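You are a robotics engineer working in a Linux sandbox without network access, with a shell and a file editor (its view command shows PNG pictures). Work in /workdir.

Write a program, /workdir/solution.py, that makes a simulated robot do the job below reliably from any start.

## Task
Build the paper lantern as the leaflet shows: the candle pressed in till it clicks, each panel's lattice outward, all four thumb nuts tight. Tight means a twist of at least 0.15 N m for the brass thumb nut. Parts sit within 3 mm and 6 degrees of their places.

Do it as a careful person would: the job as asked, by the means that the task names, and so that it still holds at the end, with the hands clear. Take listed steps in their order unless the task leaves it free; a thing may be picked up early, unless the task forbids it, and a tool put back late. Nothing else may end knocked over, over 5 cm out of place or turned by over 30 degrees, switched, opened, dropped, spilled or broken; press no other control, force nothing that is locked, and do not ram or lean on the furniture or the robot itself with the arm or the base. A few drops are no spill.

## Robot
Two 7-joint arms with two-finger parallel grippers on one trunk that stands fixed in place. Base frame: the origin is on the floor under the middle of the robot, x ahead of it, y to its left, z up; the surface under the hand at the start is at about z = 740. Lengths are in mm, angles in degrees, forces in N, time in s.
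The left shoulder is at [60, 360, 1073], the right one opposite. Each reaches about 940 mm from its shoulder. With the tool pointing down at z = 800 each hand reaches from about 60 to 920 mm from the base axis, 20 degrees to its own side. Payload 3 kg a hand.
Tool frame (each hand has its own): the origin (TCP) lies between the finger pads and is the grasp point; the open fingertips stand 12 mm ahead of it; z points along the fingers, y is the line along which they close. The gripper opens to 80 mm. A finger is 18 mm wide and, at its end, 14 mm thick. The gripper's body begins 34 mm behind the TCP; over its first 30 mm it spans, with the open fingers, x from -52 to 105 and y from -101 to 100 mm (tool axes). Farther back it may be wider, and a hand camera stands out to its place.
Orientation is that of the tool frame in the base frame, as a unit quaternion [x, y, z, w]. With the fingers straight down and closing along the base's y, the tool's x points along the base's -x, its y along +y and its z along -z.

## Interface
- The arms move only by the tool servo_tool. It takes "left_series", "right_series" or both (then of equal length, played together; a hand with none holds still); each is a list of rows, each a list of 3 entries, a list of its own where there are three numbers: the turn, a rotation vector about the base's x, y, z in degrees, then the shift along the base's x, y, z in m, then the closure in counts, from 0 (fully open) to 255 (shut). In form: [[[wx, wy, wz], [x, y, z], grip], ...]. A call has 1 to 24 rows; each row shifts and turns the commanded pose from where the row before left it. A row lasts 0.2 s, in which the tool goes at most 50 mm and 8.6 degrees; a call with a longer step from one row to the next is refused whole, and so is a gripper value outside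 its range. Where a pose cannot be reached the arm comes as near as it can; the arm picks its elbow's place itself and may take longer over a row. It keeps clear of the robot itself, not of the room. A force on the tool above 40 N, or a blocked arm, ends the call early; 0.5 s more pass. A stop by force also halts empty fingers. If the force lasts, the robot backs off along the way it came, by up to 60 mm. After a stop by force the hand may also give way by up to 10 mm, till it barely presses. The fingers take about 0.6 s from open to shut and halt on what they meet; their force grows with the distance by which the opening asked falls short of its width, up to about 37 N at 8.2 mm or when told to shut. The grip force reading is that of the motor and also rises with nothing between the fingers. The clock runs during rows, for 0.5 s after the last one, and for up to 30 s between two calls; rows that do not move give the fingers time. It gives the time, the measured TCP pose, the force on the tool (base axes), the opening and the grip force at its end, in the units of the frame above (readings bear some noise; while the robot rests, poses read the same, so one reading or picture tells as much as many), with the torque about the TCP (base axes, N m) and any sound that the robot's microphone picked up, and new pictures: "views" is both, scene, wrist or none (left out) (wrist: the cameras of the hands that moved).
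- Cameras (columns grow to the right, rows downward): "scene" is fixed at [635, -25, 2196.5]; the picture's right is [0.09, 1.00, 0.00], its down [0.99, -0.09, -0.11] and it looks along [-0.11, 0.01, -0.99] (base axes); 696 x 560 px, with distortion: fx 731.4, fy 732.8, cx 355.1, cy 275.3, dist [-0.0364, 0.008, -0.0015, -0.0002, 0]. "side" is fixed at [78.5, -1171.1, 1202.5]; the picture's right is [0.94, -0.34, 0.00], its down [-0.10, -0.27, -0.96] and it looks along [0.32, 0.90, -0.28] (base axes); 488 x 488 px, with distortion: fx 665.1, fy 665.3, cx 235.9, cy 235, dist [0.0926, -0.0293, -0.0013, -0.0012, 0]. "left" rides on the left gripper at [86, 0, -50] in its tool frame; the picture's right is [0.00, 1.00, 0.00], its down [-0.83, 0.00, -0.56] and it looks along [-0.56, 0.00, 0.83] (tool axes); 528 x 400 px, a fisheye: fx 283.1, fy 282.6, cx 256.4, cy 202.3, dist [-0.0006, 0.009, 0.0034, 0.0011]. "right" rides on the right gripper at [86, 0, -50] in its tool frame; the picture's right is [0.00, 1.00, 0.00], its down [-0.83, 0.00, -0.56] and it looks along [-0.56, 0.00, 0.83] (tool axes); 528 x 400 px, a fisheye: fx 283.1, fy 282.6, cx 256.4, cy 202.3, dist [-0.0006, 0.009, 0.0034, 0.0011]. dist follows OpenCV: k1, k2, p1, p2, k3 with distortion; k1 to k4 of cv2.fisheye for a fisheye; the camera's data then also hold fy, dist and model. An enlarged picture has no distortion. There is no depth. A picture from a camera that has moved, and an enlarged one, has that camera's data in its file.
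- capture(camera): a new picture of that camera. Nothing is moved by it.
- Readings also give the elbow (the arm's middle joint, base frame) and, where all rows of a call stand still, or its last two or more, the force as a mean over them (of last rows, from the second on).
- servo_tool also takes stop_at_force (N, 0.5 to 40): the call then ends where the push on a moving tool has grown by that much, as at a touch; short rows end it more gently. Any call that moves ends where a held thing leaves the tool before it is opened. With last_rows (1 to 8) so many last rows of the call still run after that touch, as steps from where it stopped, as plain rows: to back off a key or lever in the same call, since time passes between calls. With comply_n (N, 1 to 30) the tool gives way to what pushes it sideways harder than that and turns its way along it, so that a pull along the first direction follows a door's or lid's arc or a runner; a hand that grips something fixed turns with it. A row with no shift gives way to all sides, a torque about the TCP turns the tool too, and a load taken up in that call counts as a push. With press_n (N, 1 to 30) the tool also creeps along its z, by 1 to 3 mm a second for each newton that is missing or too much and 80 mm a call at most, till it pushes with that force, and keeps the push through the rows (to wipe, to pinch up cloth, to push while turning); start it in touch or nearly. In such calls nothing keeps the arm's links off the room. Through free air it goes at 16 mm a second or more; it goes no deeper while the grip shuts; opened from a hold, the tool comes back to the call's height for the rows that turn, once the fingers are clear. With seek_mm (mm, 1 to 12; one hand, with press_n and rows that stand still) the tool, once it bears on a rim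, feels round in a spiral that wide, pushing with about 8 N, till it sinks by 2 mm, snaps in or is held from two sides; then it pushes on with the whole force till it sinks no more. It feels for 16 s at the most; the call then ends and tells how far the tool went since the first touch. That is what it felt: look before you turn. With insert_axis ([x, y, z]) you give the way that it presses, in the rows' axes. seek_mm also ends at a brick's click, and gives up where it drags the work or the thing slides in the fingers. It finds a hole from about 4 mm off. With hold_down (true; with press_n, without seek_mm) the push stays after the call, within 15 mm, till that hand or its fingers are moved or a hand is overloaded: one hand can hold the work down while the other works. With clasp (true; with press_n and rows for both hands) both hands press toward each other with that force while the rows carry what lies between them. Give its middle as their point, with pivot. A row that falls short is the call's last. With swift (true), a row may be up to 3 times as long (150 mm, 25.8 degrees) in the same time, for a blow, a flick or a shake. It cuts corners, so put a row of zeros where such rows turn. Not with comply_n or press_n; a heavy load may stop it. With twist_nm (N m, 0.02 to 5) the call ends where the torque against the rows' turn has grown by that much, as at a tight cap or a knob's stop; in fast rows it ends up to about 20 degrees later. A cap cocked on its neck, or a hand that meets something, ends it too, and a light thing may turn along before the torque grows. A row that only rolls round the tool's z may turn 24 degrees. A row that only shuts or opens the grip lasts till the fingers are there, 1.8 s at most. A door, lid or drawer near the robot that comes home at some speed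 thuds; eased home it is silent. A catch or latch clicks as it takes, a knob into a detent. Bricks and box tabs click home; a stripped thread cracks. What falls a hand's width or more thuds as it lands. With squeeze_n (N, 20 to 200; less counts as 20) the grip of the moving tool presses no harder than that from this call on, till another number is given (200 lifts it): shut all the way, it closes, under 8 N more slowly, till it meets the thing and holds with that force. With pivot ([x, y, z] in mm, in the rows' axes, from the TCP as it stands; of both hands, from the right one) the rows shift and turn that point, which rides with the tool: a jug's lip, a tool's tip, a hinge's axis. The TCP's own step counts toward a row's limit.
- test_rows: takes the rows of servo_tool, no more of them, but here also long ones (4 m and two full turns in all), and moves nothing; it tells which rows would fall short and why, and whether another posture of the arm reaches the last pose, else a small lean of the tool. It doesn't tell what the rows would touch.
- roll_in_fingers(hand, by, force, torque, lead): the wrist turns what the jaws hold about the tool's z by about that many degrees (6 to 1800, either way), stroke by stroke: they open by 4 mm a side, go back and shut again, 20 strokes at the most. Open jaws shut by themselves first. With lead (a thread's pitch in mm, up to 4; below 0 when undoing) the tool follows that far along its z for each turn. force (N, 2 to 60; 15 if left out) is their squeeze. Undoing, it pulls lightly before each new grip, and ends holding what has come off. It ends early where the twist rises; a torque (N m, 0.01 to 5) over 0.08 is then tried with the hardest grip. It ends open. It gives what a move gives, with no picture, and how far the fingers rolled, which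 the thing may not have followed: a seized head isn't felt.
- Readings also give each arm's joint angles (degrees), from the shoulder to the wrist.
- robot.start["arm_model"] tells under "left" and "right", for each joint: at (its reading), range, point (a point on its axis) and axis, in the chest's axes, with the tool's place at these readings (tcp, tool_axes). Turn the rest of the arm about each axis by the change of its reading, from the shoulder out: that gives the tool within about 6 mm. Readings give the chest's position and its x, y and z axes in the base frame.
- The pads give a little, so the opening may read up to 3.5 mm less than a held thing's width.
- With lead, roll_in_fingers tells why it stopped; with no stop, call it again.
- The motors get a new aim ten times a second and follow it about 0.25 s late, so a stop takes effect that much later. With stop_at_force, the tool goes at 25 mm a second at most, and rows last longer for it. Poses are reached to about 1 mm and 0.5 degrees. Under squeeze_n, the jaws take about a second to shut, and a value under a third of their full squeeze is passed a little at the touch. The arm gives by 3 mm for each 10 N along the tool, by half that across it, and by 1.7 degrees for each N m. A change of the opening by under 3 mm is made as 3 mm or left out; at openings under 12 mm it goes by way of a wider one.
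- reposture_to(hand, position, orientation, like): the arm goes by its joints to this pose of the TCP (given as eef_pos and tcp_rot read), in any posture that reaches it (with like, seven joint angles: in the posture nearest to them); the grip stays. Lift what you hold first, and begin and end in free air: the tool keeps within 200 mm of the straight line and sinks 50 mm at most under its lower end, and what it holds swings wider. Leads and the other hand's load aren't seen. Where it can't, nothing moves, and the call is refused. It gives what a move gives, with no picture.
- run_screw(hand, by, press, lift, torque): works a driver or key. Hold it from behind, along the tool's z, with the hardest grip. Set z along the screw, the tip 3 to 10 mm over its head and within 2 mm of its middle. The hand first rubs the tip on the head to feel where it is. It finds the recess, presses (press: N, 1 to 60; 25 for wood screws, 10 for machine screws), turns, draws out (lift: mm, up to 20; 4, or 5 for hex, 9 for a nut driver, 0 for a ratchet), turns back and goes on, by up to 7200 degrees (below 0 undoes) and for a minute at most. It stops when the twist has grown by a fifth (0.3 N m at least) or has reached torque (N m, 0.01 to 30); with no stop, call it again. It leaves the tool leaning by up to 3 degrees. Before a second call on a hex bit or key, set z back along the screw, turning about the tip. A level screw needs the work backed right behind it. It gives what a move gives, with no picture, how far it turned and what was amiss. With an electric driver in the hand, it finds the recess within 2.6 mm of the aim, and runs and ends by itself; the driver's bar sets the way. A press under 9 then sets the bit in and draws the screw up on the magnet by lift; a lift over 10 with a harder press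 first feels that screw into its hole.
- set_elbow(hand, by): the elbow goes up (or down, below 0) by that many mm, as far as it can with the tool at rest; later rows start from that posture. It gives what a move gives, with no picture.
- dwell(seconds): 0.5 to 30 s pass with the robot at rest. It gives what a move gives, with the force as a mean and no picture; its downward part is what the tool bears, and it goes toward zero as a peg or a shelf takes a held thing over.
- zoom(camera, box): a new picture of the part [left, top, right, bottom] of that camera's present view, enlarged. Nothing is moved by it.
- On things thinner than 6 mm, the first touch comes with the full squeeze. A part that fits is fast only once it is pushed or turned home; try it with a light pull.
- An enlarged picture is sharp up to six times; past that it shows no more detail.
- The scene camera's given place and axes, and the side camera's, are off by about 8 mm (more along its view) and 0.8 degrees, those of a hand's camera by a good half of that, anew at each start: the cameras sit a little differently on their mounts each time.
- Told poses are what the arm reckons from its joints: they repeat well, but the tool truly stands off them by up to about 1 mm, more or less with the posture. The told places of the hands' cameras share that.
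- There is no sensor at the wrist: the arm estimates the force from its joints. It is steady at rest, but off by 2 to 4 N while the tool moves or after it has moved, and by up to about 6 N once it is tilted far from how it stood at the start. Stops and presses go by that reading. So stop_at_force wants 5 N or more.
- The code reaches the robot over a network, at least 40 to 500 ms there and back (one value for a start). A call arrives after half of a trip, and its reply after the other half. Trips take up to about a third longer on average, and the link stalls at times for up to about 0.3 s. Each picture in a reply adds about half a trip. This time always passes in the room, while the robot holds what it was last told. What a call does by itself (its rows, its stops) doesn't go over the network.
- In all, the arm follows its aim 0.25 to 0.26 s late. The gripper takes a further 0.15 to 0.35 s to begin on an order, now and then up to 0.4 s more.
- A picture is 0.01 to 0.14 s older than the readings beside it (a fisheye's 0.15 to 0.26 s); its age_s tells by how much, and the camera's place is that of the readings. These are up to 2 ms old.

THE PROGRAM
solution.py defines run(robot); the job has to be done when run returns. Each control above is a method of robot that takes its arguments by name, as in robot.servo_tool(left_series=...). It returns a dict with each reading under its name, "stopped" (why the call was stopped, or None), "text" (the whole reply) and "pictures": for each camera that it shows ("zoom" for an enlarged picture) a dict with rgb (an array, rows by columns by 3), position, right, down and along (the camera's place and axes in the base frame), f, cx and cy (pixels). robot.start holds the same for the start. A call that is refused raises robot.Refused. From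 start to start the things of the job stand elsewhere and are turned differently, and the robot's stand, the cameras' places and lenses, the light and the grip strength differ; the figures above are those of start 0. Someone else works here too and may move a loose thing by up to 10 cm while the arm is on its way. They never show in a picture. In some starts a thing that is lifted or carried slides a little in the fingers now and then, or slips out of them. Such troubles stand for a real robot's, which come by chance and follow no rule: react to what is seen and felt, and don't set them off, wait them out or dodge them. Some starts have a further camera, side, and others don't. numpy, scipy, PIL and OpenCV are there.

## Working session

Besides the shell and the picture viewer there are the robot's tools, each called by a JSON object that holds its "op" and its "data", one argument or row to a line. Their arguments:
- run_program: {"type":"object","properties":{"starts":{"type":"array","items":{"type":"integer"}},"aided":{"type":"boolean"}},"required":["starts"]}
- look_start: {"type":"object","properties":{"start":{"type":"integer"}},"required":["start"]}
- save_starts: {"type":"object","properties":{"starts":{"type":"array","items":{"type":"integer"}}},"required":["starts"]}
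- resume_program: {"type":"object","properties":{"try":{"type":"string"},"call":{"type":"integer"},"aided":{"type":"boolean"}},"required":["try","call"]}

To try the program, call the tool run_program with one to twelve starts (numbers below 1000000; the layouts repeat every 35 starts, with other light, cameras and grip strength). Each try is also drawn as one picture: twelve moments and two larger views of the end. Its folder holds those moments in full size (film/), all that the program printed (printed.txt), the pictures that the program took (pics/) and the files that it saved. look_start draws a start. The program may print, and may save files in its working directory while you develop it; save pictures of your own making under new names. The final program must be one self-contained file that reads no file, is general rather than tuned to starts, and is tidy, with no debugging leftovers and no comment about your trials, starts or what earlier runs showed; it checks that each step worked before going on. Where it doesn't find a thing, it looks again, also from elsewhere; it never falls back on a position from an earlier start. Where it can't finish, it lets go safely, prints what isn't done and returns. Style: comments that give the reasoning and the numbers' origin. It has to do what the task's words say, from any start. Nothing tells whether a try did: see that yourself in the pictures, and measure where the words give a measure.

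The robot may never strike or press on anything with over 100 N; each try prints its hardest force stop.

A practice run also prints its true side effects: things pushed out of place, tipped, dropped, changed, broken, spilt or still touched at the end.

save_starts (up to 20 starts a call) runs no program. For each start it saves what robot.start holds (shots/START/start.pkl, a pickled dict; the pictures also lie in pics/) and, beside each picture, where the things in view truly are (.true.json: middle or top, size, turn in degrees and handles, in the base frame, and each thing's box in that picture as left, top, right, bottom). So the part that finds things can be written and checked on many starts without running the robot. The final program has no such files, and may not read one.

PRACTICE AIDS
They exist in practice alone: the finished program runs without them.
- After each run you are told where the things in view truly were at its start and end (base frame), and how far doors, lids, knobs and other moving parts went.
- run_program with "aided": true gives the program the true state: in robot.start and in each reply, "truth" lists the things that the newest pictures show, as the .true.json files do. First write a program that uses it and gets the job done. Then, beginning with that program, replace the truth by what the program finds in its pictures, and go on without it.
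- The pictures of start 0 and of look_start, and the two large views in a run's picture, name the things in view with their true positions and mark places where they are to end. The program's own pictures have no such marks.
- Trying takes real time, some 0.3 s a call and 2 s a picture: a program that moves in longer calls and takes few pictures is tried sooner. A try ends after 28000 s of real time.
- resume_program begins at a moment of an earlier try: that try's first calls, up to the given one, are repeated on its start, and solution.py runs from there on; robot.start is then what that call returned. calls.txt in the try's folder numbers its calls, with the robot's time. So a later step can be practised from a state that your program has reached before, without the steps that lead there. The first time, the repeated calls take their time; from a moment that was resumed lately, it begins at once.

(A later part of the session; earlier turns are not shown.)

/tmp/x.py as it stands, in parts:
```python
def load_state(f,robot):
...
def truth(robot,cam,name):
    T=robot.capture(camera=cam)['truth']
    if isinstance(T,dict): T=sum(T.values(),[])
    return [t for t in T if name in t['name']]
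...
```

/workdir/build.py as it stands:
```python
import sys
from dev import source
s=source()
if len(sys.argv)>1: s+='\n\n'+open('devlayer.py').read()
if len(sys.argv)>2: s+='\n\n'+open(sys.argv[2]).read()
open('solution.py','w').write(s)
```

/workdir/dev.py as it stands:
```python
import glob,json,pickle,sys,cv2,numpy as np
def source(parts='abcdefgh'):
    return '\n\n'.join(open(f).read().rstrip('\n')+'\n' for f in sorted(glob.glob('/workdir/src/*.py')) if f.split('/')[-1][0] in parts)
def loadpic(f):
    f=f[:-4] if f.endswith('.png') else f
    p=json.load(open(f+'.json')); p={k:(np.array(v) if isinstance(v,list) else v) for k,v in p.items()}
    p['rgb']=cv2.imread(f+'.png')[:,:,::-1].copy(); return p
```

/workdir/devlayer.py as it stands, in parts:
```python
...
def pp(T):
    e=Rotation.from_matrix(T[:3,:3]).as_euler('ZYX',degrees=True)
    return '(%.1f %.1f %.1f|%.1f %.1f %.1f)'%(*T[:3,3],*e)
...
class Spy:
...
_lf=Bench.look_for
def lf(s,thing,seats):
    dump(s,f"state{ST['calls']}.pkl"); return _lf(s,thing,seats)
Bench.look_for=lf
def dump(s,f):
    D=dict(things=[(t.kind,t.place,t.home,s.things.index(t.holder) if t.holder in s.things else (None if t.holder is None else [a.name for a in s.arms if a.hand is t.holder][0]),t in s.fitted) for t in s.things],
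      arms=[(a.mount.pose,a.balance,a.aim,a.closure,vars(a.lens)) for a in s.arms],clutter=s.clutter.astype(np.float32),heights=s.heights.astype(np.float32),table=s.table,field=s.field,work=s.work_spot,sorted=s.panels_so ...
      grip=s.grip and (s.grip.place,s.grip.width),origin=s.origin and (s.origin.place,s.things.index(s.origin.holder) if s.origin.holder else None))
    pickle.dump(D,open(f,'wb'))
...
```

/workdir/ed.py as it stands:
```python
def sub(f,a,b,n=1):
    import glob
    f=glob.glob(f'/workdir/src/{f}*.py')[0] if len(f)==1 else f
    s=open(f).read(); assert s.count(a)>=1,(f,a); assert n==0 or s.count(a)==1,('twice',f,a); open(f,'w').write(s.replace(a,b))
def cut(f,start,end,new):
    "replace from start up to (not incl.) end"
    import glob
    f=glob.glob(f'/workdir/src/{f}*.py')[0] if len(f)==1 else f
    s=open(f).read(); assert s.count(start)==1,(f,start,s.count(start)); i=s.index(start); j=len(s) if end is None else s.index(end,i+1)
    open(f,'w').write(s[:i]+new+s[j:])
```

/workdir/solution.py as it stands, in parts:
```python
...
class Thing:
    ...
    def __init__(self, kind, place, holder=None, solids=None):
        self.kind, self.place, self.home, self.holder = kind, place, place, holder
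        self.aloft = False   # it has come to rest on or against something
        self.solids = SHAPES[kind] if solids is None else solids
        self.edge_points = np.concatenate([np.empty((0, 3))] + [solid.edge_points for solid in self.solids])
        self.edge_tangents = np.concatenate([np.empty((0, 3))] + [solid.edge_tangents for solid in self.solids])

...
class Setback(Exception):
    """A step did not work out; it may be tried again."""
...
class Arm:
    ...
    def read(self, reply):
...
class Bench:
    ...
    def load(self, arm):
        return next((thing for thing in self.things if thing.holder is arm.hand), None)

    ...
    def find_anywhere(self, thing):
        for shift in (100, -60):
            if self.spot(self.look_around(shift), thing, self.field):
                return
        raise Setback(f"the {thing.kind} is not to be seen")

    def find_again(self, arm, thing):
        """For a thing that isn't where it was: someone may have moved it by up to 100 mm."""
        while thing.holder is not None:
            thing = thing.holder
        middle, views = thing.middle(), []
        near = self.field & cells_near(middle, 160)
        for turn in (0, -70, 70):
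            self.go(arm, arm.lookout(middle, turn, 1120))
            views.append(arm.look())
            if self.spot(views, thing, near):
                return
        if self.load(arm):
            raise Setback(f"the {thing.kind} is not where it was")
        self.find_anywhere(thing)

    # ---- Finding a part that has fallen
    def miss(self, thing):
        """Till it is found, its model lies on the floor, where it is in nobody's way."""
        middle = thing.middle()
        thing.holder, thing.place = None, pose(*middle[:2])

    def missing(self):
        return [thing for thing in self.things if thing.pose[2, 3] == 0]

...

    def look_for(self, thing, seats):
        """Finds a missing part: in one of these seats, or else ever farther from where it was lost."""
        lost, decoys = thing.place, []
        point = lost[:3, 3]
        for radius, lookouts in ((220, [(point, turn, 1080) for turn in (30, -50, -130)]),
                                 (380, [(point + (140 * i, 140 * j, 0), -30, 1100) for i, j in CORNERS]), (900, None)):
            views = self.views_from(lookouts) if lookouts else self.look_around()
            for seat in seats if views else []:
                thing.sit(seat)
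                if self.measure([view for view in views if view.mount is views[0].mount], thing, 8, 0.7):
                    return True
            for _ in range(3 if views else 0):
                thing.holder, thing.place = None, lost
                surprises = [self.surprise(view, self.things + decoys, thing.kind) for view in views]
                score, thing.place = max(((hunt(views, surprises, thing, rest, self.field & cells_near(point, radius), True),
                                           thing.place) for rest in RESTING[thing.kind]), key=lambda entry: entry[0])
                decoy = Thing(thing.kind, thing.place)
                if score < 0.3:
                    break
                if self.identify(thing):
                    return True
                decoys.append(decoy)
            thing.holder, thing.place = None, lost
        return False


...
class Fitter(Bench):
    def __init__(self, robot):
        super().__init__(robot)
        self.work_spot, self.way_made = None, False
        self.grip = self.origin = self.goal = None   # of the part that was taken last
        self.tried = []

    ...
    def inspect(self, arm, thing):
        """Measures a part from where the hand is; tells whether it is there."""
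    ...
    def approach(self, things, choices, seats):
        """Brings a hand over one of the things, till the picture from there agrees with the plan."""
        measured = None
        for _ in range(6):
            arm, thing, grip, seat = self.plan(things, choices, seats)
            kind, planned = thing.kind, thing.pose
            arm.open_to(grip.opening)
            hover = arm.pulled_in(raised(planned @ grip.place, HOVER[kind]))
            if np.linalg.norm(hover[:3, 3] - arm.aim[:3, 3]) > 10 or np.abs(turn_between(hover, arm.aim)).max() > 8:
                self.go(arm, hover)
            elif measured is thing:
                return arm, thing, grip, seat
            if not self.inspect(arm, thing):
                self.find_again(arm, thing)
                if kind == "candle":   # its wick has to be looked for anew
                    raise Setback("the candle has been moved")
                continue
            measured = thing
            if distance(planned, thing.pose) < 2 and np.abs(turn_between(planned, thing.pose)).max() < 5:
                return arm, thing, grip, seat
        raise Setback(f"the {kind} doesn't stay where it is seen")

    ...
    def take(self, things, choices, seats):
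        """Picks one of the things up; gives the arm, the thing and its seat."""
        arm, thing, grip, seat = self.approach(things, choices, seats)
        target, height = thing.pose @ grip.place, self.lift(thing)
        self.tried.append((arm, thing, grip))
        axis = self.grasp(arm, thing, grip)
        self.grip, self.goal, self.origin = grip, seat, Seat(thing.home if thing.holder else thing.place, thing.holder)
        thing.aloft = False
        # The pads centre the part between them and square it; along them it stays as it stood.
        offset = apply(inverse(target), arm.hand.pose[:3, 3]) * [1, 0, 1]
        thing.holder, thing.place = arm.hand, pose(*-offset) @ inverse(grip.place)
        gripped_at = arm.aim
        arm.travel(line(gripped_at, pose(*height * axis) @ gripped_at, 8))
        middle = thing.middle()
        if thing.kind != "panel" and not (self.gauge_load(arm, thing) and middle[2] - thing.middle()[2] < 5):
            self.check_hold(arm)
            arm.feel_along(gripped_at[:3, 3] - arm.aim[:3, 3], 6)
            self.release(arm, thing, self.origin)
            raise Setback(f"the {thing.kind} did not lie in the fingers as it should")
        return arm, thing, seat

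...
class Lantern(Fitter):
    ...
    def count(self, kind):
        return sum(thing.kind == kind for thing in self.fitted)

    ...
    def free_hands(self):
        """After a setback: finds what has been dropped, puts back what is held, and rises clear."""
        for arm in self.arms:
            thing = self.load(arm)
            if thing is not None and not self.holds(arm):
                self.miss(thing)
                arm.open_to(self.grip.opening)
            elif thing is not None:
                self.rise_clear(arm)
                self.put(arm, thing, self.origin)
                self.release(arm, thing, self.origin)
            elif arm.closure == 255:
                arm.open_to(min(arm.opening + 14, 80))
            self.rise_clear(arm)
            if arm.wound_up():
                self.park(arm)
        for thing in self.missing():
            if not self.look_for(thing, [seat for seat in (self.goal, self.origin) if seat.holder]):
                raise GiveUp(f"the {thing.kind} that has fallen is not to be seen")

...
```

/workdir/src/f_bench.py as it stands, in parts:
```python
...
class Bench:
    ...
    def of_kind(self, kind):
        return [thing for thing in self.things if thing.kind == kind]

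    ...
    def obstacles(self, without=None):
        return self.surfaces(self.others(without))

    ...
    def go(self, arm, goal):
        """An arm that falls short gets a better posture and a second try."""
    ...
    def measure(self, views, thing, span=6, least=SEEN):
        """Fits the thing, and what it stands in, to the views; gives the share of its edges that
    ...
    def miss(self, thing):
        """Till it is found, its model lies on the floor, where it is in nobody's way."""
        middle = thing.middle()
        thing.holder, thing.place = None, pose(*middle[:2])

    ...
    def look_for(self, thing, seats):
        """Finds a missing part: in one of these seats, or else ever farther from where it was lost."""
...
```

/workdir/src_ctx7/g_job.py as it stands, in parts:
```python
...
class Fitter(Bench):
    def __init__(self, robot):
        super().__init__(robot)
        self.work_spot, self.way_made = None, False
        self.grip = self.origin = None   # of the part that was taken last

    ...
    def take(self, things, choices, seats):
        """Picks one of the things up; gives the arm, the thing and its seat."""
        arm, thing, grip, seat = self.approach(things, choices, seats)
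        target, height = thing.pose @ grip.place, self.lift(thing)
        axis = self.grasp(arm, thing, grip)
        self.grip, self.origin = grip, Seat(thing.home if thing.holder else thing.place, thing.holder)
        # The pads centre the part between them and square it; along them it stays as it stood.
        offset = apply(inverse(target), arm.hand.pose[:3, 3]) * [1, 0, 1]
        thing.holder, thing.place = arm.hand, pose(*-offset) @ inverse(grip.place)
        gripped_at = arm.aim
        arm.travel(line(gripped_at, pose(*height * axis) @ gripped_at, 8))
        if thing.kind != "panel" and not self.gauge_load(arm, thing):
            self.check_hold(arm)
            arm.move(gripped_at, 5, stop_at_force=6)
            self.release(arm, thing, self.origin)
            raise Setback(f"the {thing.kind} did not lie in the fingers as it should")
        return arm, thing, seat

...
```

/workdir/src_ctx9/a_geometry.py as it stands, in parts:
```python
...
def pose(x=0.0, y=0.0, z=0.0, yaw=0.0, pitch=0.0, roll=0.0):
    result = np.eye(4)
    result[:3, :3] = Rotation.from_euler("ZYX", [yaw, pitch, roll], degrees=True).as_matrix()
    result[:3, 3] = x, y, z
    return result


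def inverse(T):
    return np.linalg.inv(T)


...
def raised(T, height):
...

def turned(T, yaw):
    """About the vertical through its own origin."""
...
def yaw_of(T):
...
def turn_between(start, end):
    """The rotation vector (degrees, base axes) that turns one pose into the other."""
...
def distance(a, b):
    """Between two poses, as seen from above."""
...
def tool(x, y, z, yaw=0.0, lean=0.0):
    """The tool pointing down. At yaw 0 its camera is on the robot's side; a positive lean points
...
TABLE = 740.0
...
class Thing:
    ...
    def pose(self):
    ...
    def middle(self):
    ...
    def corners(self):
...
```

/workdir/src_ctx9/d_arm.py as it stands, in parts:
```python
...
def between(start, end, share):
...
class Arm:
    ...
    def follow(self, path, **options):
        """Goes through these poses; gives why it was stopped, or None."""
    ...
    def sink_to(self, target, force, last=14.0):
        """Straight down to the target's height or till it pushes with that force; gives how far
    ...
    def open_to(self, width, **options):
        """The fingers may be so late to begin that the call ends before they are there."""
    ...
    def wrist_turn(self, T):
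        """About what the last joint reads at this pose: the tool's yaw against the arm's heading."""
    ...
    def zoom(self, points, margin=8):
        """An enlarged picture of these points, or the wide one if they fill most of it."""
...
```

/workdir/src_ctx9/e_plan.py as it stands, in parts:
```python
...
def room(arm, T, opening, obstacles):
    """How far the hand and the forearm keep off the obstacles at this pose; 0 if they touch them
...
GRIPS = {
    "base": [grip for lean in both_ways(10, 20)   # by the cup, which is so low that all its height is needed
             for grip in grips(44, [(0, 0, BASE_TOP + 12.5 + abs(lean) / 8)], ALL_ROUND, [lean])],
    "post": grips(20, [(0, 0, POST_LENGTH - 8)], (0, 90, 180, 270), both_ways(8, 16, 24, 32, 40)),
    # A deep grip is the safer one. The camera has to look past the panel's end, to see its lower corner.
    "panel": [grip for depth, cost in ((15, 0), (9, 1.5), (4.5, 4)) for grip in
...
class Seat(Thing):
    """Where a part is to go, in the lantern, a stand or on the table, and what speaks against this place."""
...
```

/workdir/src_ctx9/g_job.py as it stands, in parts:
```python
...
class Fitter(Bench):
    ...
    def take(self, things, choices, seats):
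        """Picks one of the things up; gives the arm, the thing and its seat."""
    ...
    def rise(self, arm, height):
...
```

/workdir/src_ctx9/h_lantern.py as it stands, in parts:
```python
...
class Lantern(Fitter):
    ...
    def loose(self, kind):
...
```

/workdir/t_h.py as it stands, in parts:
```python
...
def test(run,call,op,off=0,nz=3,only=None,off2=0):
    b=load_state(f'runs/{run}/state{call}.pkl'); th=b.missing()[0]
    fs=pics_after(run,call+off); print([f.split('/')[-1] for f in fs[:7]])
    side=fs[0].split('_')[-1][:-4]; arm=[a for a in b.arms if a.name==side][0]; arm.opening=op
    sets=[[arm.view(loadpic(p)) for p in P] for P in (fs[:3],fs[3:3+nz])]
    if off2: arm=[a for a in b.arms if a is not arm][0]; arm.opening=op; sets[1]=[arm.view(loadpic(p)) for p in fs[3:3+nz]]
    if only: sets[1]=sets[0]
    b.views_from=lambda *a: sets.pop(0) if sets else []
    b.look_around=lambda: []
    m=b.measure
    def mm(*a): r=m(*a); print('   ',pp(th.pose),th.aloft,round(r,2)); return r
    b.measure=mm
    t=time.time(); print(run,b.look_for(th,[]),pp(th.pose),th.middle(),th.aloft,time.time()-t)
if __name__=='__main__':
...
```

{"op": "resume_program", "data": {
  "try": "037_start22",
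  "call": 313,
  "aided": true
}}

```text
start 22: the program ran to its end; ended at 537 s after 9 calls; force stops 1, the hardest at 40 N; side effects: none; picture: runs/041_start22/film.png
truly, at the start (base frame, mm): lantern base middle [526.0, 4.0, 760.0], turned 76.0 degrees; lantern post middle [663.0, -131.0, 835.0], turned 11.0 degrees; paper panel middle [511.0, 205.0, 812.0], turned -76.0 degrees; lantern post middle [675.0, -190.0, 835.0], turned -79.0 degrees; paper panel middle [554.0, 216.0, 812.0], turned -76.0 degrees; lantern post middle [734.0, -178.0, 835.0], turned 101.0 degrees; paper panel middle [589.0, 224.0, 812.0], turned -76.0 degrees; lantern post middle [722.0, -119.0, 835.0], turned -169.0 degrees; paper panel middle [632.0, 235.0, 812.0], turned -76.0 degrees; lantern top frame middle [583.0, 440.0, 747.0], turned 95.0 degrees; candle middle [668.0, -3.0, 758.0], turned -123.0 degrees; brass thumb nut middle [809.0, -347.0, 748.0], turned -95.0 degrees; brass thumb nut middle [471.0, -203.0, 748.0], turned -15.0 degrees; brass thumb nut middle [527.0, -263.0, 748.0], turned 15.0 degrees; brass thumb nut middle [693.0, -268.0, 748.0], turned -45.0 degrees; panel stand middle [571.0, 220.0, 753.0], turned -76.0 degrees
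truly, at the end (base frame, mm): lantern base middle [425.0, -20.0, 760.0], turned 44.0 degrees; lantern post middle [423.0, -105.0, 837.0], turned 44.0 degrees; paper panel middle [381.0, -62.0, 834.0], turned -46.0 degrees; lantern post middle [339.0, -19.0, 837.0], turned -46.0 degrees; paper panel middle [399.0, 330.0, 742.0], turned 9.0 degrees; lantern post middle [509.0, -22.0, 837.0], turned 134.0 degrees; paper panel middle [589.0, 224.0, 813.0], turned -76.0 degrees; lantern post middle [426.0, 64.0, 837.0], turned -135.0 degrees; paper panel middle [383.0, 22.0, 834.0], turned -136.0 degrees; lantern top frame middle [583.0, 440.0, 747.0], turned 95.0 degrees; candle middle [425.0, -20.0, 800.0], turned -71.0 degrees; brass thumb nut middle [809.0, -347.0, 748.0], turned -95.0 degrees; brass thumb nut middle [471.0, -203.0, 748.0], turned -15.0 degrees; brass thumb nut middle [527.0, -263.0, 748.0], turned 15.0 degrees; brass thumb nut middle [693.0, -268.0, 748.0], turned -45.0 degrees; panel stand middle [571.0, 220.0, 753.0], turned -76.0 degrees
(400.1 278.7 742.2|-179.0 0.0 0.0) (398.1 395.7 756.5|91.0 0.0 180.0) (370.0 167.9 756.5|-165.5 0.0 -180.0) -95.0252855510663 46.24885659866925
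press (398.0 395.4 756.6|91.0 -0.3 180.0) [-1.4, -1.4, 6.1] None
4   truth [{'centre': [399.0, 344.0, 742.0], 'yaw': 1.0, 'tilt': 90, 'foot_top_z': [740.0, 744.0]}]
drag (388.4 378.8 756.6|100.9 0.0 180.0) [-0.3, -1.3, 6.8] None
5   truth [{'centre': [400.0, 332.0, 742.0], 'yaw': 7.0, 'tilt': 90, 'foot_top_z': [740.0, 744.0]}]
[   1.   18.    2.  164.   24.   -2. -101.] [0.22, 0.01, -0.16] 69.3
drag (387.2 375.8 757.0|102.5 -0.0 -179.8) [-0.5, -1.2, 0.7] stopped in row 3 (left hand): the force on the tool passed its limit at 40 N (the readings are from after the stop); the commanded pose is now the measured one
6   truth [{'centre': [399.0, 330.0, 742.0], 'yaw': 9.0, 'tilt': 90, 'foot_top_z': [740.0, 744.0]}]
[  2.  17.   2. 164.  25.  -1. -99.] [0.06, 0.1, 0.01] 69.6
```

```bash
cd /workdir && cat > e20.py <<'E'
def tr(robot,cam,name,n=None):
    L=truth(robot,cam,name); L=[t for t in L if n is None or np.linalg.norm(np.subtract(t['centre'][:2],n[:2]))<150]
    print('  truth',[{k:v for k,v in t.items() if k in('centre','yaw','tilt','size','foot_top_z')} for t in L]); return L
def run(robot):
    b=load_state('/workdir/runs/035_start22/step299.pkl',Spy(robot)); a=b.arms[1]
    P=b.loose("panel")
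    arm,th,seat=b.take(P,GRIPS["panel"],lambda a,t:[Seat(pose(660,50,746,-60))]); p=th
    goal=raised(seat.pose,50)@pose(roll=4)@inverse(th.place)
    b.go(a,goal); a.open_to(40); b.miss(p); b.rise(a,100)
    c=ST['calls']; print(c); dump(b,'lost.pkl')
    print(b.look_for(p,[]),pp(p.pose),p.middle(),ST['calls'])
    dump(b,'flat.pkl')
E
cat x_resume.py e20.py > /tmp/x.py; python3 build.py dev /tmp/x.py
```

```text
(no output)
```

{"op": "resume_program", "data": {
  "try": "035_start22",
  "call": 299,
  "aided": true
}}

```text
start 22: the program ran to its end; ended at 545 s after 27 calls; force stops 0; side effects: none; picture: runs/042_start22/film.png
truly, at the start (base frame, mm): lantern base middle [526.0, 4.0, 760.0], turned 76.0 degrees; lantern post middle [663.0, -131.0, 835.0], turned 11.0 degrees; paper panel middle [511.0, 205.0, 812.0], turned -76.0 degrees; lantern post middle [675.0, -190.0, 835.0], turned -79.0 degrees; paper panel middle [554.0, 216.0, 812.0], turned -76.0 degrees; lantern post middle [734.0, -178.0, 835.0], turned 101.0 degrees; paper panel middle [589.0, 224.0, 812.0], turned -76.0 degrees; lantern post middle [722.0, -119.0, 835.0], turned -169.0 degrees; paper panel middle [632.0, 235.0, 812.0], turned -76.0 degrees; lantern top frame middle [583.0, 440.0, 747.0], turned 95.0 degrees; candle middle [668.0, -3.0, 758.0], turned -123.0 degrees; brass thumb nut middle [809.0, -347.0, 748.0], turned -95.0 degrees; brass thumb nut middle [471.0, -203.0, 748.0], turned -15.0 degrees; brass thumb nut middle [527.0, -263.0, 748.0], turned 15.0 degrees; brass thumb nut middle [693.0, -268.0, 748.0], turned -45.0 degrees; panel stand middle [571.0, 220.0, 753.0], turned -76.0 degrees
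truly, at the end (base frame, mm): lantern base middle [425.0, -20.0, 760.0], turned 44.0 degrees; lantern post middle [423.0, -105.0, 837.0], turned 44.0 degrees; paper panel middle [381.0, -62.0, 834.0], turned -46.0 degrees; lantern post middle [339.0, -19.0, 837.0], turned -46.0 degrees; paper panel middle [589.0, 9.0, 742.0], turned -60.0 degrees; lantern post middle [509.0, -22.0, 837.0], turned 134.0 degrees; paper panel middle [589.0, 224.0, 813.0], turned -76.0 degrees; lantern post middle [426.0, 64.0, 837.0], turned -135.0 degrees; paper panel middle [383.0, 22.0, 834.0], turned -136.0 degrees; lantern top frame middle [583.0, 440.0, 747.0], turned 95.0 degrees; candle middle [425.0, -20.0, 800.0], turned -71.0 degrees; brass thumb nut middle [809.0, -347.0, 748.0], turned -95.0 degrees; brass thumb nut middle [471.0, -203.0, 748.0], turned -15.0 degrees; brass thumb nut middle [527.0, -263.0, 748.0], turned 15.0 degrees; brass thumb nut middle [693.0, -268.0, 748.0], turned -45.0 degrees; post stand middle [698.0, -155.0, 754.0], turned -79.0 degrees
15
True (532.4 -23.6 742.2|-59.9 0.0 -90.0) [588.18   8.73 742.25] 27
```

```bash
cd /workdir && cat > e21.py <<'E'
def tr(robot,cam,name,n=None):
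    L=truth(robot,cam,name); L=[t for t in L if n is None or np.linalg.norm(np.subtract(t['centre'][:2],n[:2]))<140]
    print(ST['calls'],'  truth',[(t['centre'],t['yaw'],t.get('tilt'),t['foot_top_z']) for t in L]); return L
def run(robot):
    b=load_state('/workdir/runs/042_start22/flat.pkl',Spy(robot)); a=b.arms[1]
    p=[p for p in b.of_kind('panel') if p.holder is None][0]
    def st(s): print(s,pp(a.hand.pose),a.reply['left_ft_force'],a.reply['stopped'],np.round(a.joints)); tr(robot,'left','paper panel',a.aim[:2,3])
    stand=b.of_kind('panel stand')[0]
    side=stand.pose@pose(67.5,0,0,90)   # origin on the side, +y into the stand
    g=side@pose(0,-8-64.5)
    flat=pose(*p.middle()[:2],TABLE,yaw_of(p.pose)); flat=min((flat,turned(flat,180)),key=lambda T:np.linalg.norm(turn_between(T,g)))
    G=pose(0,-52,4.5)@tool(0,0,12,90)
    print(pp(flat),pp(g),a.wrist_turn(flat@G),a.wrist_turn(g@G),room(a,flat@G,70,b.obstacles(p)))
    G=pose(0,52,4.5)@tool(0,0,12,90)
    print(pp(flat),pp(g),a.wrist_turn(flat@G),a.wrist_turn(g@G),room(a,flat@G,70,b.obstacles(p)),room(a,g@G,70,b.obstacles(p)))
    a.open_to(70); b.go(a,raised(flat@G,30)); a.sink_to(raised(flat@G,-3),6)
    a.follow([raised(a.aim,-1.5)]*2); st('press')
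    z=a.aim[2,3]-(flat@G)[2,3]
    v1=pose(40,10)@flat; v2=pose(*v1[:3,3],yaw_of(g))
    path=[raised(T@G,z) for A,B in((flat,v1),(v1,v2),(v2,g)) for T in [between(A,B,k/n) for n in [int(max(distance(A,B)/6,np.linalg.norm(turn_between(A,B))/4))+1] for k in range(1,n+1)]]
    for k in range(0,len(path),10):
        s=a.follow(path[k:k+10]); st('drag')
        if s: return
    b.rise(a,120); st('up')
    p.place=g@inverse(flat)@p.place; print(pp(p.pose),b.measure([a.zoom(p.corners(),20)],p,10),pp(p.pose),p.middle()); dump(b,'drag.pkl'); print(ST['calls'])
E
cat x_resume.py e21.py > /tmp/x.py; python3 build.py dev /tmp/x.py
```

```text
(no output)
```

{"op": "resume_program", "data": {
  "try": "042_start22",
  "call": 326,
  "aided": true
}}

```text
start 22: the program ran to its end; ended at 571 s after 17 calls; force stops 0; side effects: none; picture: runs/043_start22/film.png
truly, at the start (base frame, mm): lantern base middle [526.0, 4.0, 760.0], turned 76.0 degrees; lantern post middle [663.0, -131.0, 835.0], turned 11.0 degrees; paper panel middle [511.0, 205.0, 812.0], turned -76.0 degrees; lantern post middle [675.0, -190.0, 835.0], turned -79.0 degrees; paper panel middle [554.0, 216.0, 812.0], turned -76.0 degrees; lantern post middle [734.0, -178.0, 835.0], turned 101.0 degrees; paper panel middle [589.0, 224.0, 812.0], turned -76.0 degrees; lantern post middle [722.0, -119.0, 835.0], turned -169.0 degrees; paper panel middle [632.0, 235.0, 812.0], turned -76.0 degrees; lantern top frame middle [583.0, 440.0, 747.0], turned 95.0 degrees; candle middle [668.0, -3.0, 758.0], turned -123.0 degrees; brass thumb nut middle [809.0, -347.0, 748.0], turned -95.0 degrees; brass thumb nut middle [471.0, -203.0, 748.0], turned -15.0 degrees; brass thumb nut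 middle [527.0, -263.0, 748.0], turned 15.0 degrees; brass thumb nut middle [693.0, -268.0, 748.0], turned -45.0 degrees; panel stand middle [571.0, 220.0, 753.0], turned -76.0 degrees
truly, at the end (base frame, mm): lantern base middle [425.0, -20.0, 760.0], turned 44.0 degrees; lantern post middle [423.0, -105.0, 837.0], turned 44.0 degrees; paper panel middle [381.0, -62.0, 834.0], turned -46.0 degrees; lantern post middle [339.0, -19.0, 837.0], turned -46.0 degrees; paper panel middle [587.0, 44.0, 742.0], turned -40.0 degrees; lantern post middle [509.0, -22.0, 837.0], turned 134.0 degrees; paper panel middle [582.0, 240.0, 812.0], turned -74.0 degrees; lantern post middle [426.0, 64.0, 837.0], turned -135.0 degrees; paper panel middle [382.0, 22.0, 834.0], turned -136.0 degrees; lantern top frame middle [583.0, 440.0, 747.0], turned 95.0 degrees; candle middle [425.0, -20.0, 800.0], turned -71.0 degrees; brass thumb nut middle [809.0, -347.0, 748.0], turned -95.0 degrees; brass thumb nut middle [471.0, -203.0, 748.0], turned -15.0 degrees; brass thumb nut middle [527.0, -263.0, 748.0], turned 15.0 degrees; brass thumb nut middle [693.0, -268.0, 748.0], turned -45.0 degrees; panel stand middle [567.0, 235.0, 753.0], turned -74.0 degrees
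(588.2 8.7 740.0|-59.9 0.0 0.0) (605.1 84.1 740.0|14.4 0.0 0.0) 68.05050040123712 134.75718929830862 0.0
(588.2 8.7 740.0|-59.9 0.0 0.0) (605.1 84.1 740.0|14.4 0.0 0.0) 59.63377009295772 127.41599863249445 0.0 0.0
press (634.2 36.3 756.6|-149.9 -0.3 -179.9) [-0.8, -0.1, 3.1] None [25. 46.  4. 99. -5. 35. 63.]
5   truth [([589.0, 9.0, 742.0], -60.0, 90, [740.0, 744.0])]
drag (666.7 53.5 756.5|-138.1 -0.1 180.0) [2.0, -2.6, 5.3] None [25. 49.  2. 94. -2. 38. 70.]
6   truth [([614.0, 12.0, 742.0], -54.0, 90, [740.0, 744.0])]
drag (636.4 71.1 756.3|-98.8 0.2 179.4) [1.8, 0.0, 4.2] None [ 33.  45.  -6. 102.   8.  34. 103.]
7   truth [([605.0, 6.0, 742.0], -41.0, 90, [740.0, 744.0])]
drag (607.3 90.5 756.3|-75.5 -0.1 179.5) [1.7, -1.1, 3.5] None [ 48.  43. -22. 110.  29.  32. 112.]
8   truth [([595.0, 21.0, 742.0], -40.0, 90, [740.0, 744.0]), ([589.0, 224.0, 813.0], -76.0, 2, [748.0, 877.0])]
drag (591.9 133.4 755.2|-75.7 0.2 179.7) [0.1, -2.8, 2.1] None [ 49.  41. -24. 117.  33.  30. 105.]
9   truth [([587.0, 44.0, 742.0], -40.0, 90, [740.0, 744.0]), ([582.0, 241.0, 813.0], -74.0, 4, [748.0, 877.0])]
up (591.6 133.3 874.8|-75.6 0.1 179.8) [-0.4, -1.6, -0.3] None [ 56.  26. -34. 120.  22.  40. 112.]
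10   truth [([587.0, 44.0, 742.0], -40.0, 90, [740.0, 744.0]), ([582.0, 240.0, 812.0], -74.0, 4, [748.0, 877.0])]
(621.2 21.6 742.2|14.4 0.0 -90.0) 0.0 (621.2 21.6 742.2|14.4 0.0 -90.0) [605.11  84.1  742.25]
11
```

```bash
cd /workdir
cat > /tmp/e.py <<'E'
import sys; sys.path.insert(0,'/workdir')
from ed import *
sub('f','''        if self.load(arm):
            raise Setback(f"the {thing.kind} is not where it was")
        self.find_anywhere(thing)
''','''        small = thing.kind in ("candle", "post", "panel", "nut")
        if small:   # it may have toppled
            self.miss(thing)
        if small or self.load(arm):
            raise Setback(f"the {thing.kind} is not where it was")
        self.find_anywhere(thing)
''')
sub('f','''        middle = thing.middle()
        thing.holder, thing.place = None, pose(*middle[:2])
''','''        middle = thing.middle()
        if thing.holder in self.things:
            thing.seats = [Seat(thing.home, thing.holder)]
        thing.holder, thing.place = None, pose(*middle[:2])
''')
sub('f','''    def look_for(self, thing, seats):
        """Finds a missing part: in one of these seats, or else ever farther from where it was lost."""''','''    def look_for(self, thing):
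        """Finds a missing part: in a seat, or else ever farther from where it was lost."""''')
sub('f','for seat in seats if views else []:','for seat in thing.seats if views else []:')
sub('a','''        self.aloft = False   # it has come to rest on or against something
''','''        self.aloft = False   # it has come to rest on or against something
        self.seats = []      # where it is looked for first, should it be missed
''')
sub('g','''        self.grip, self.goal, self.origin = grip, seat, Seat(thing.home if thing.holder else thing.place, thing.holder)
        thing.aloft = False
''','''        self.grip, self.origin = grip, Seat(thing.home if thing.holder else thing.place, thing.holder)
        thing.aloft, thing.seats = False, [near for near in (seat, self.origin) if near.holder]
''')
sub('g','self.grip = self.origin = self.goal = None','self.grip = self.origin = None')
sub('g','''        measured = None
        for _ in range(6):''','''        measured, unseen = None, []
        for _ in range(6):''')
sub('g','''            if not self.inspect(arm, thing):
                self.find_again(arm, thing)
                if kind == "candle":''','''            if not self.inspect(arm, thing):
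                unseen.append(thing)
                if unseen.count(thing) == 3 and kind != "base":
                    self.miss(thing)
                    break
                self.find_again(arm, thing)
                if kind == "candle":''')
sub('h','if not self.look_for(thing, [seat for seat in (self.goal, self.origin) if seat.holder]):','if not self.look_for(thing):')
sub('devlayer.py','''def lf(s,thing,seats):
    dump(s,f"state{ST['calls']}.pkl"); return _lf(s,thing,seats)''','''def lf(s,thing):
    dump(s,f"state{ST['calls']}.pkl"); return _lf(s,thing)''')
sub('t_h.py','look_for(th,[])','look_for(th)')
E
python3 /tmp/e.py; grep -n "\.goal" src/*; python3 build.py dev; python3 -c "import ast;ast.parse(open('solution.py').read())"; timeout 500 python3 t_sv.py 035_start47 2>&1 | tail -5
```

```text
035_start47 11s [base 0.63] 0.89 1.00 0.91 1.00 0.90 1.00 1.00 0.89 1.00 0.89 1.00 [post st 0.60] 0.90 [panel s 0.45] 0.84 [frame 0.77] 0.82 [candle 0.58] 0.86 [nut 0.68] 0.91 [nut 0.67] 0.95 [nut 0.67] 0.95 [nut 0.63] 0.97 
   base 1.2 post s 3.8 panel  3.3 frame 2.0 candle 4.1 nut 2.4 nut 2.9 nut 3.2 nut 2.8
```

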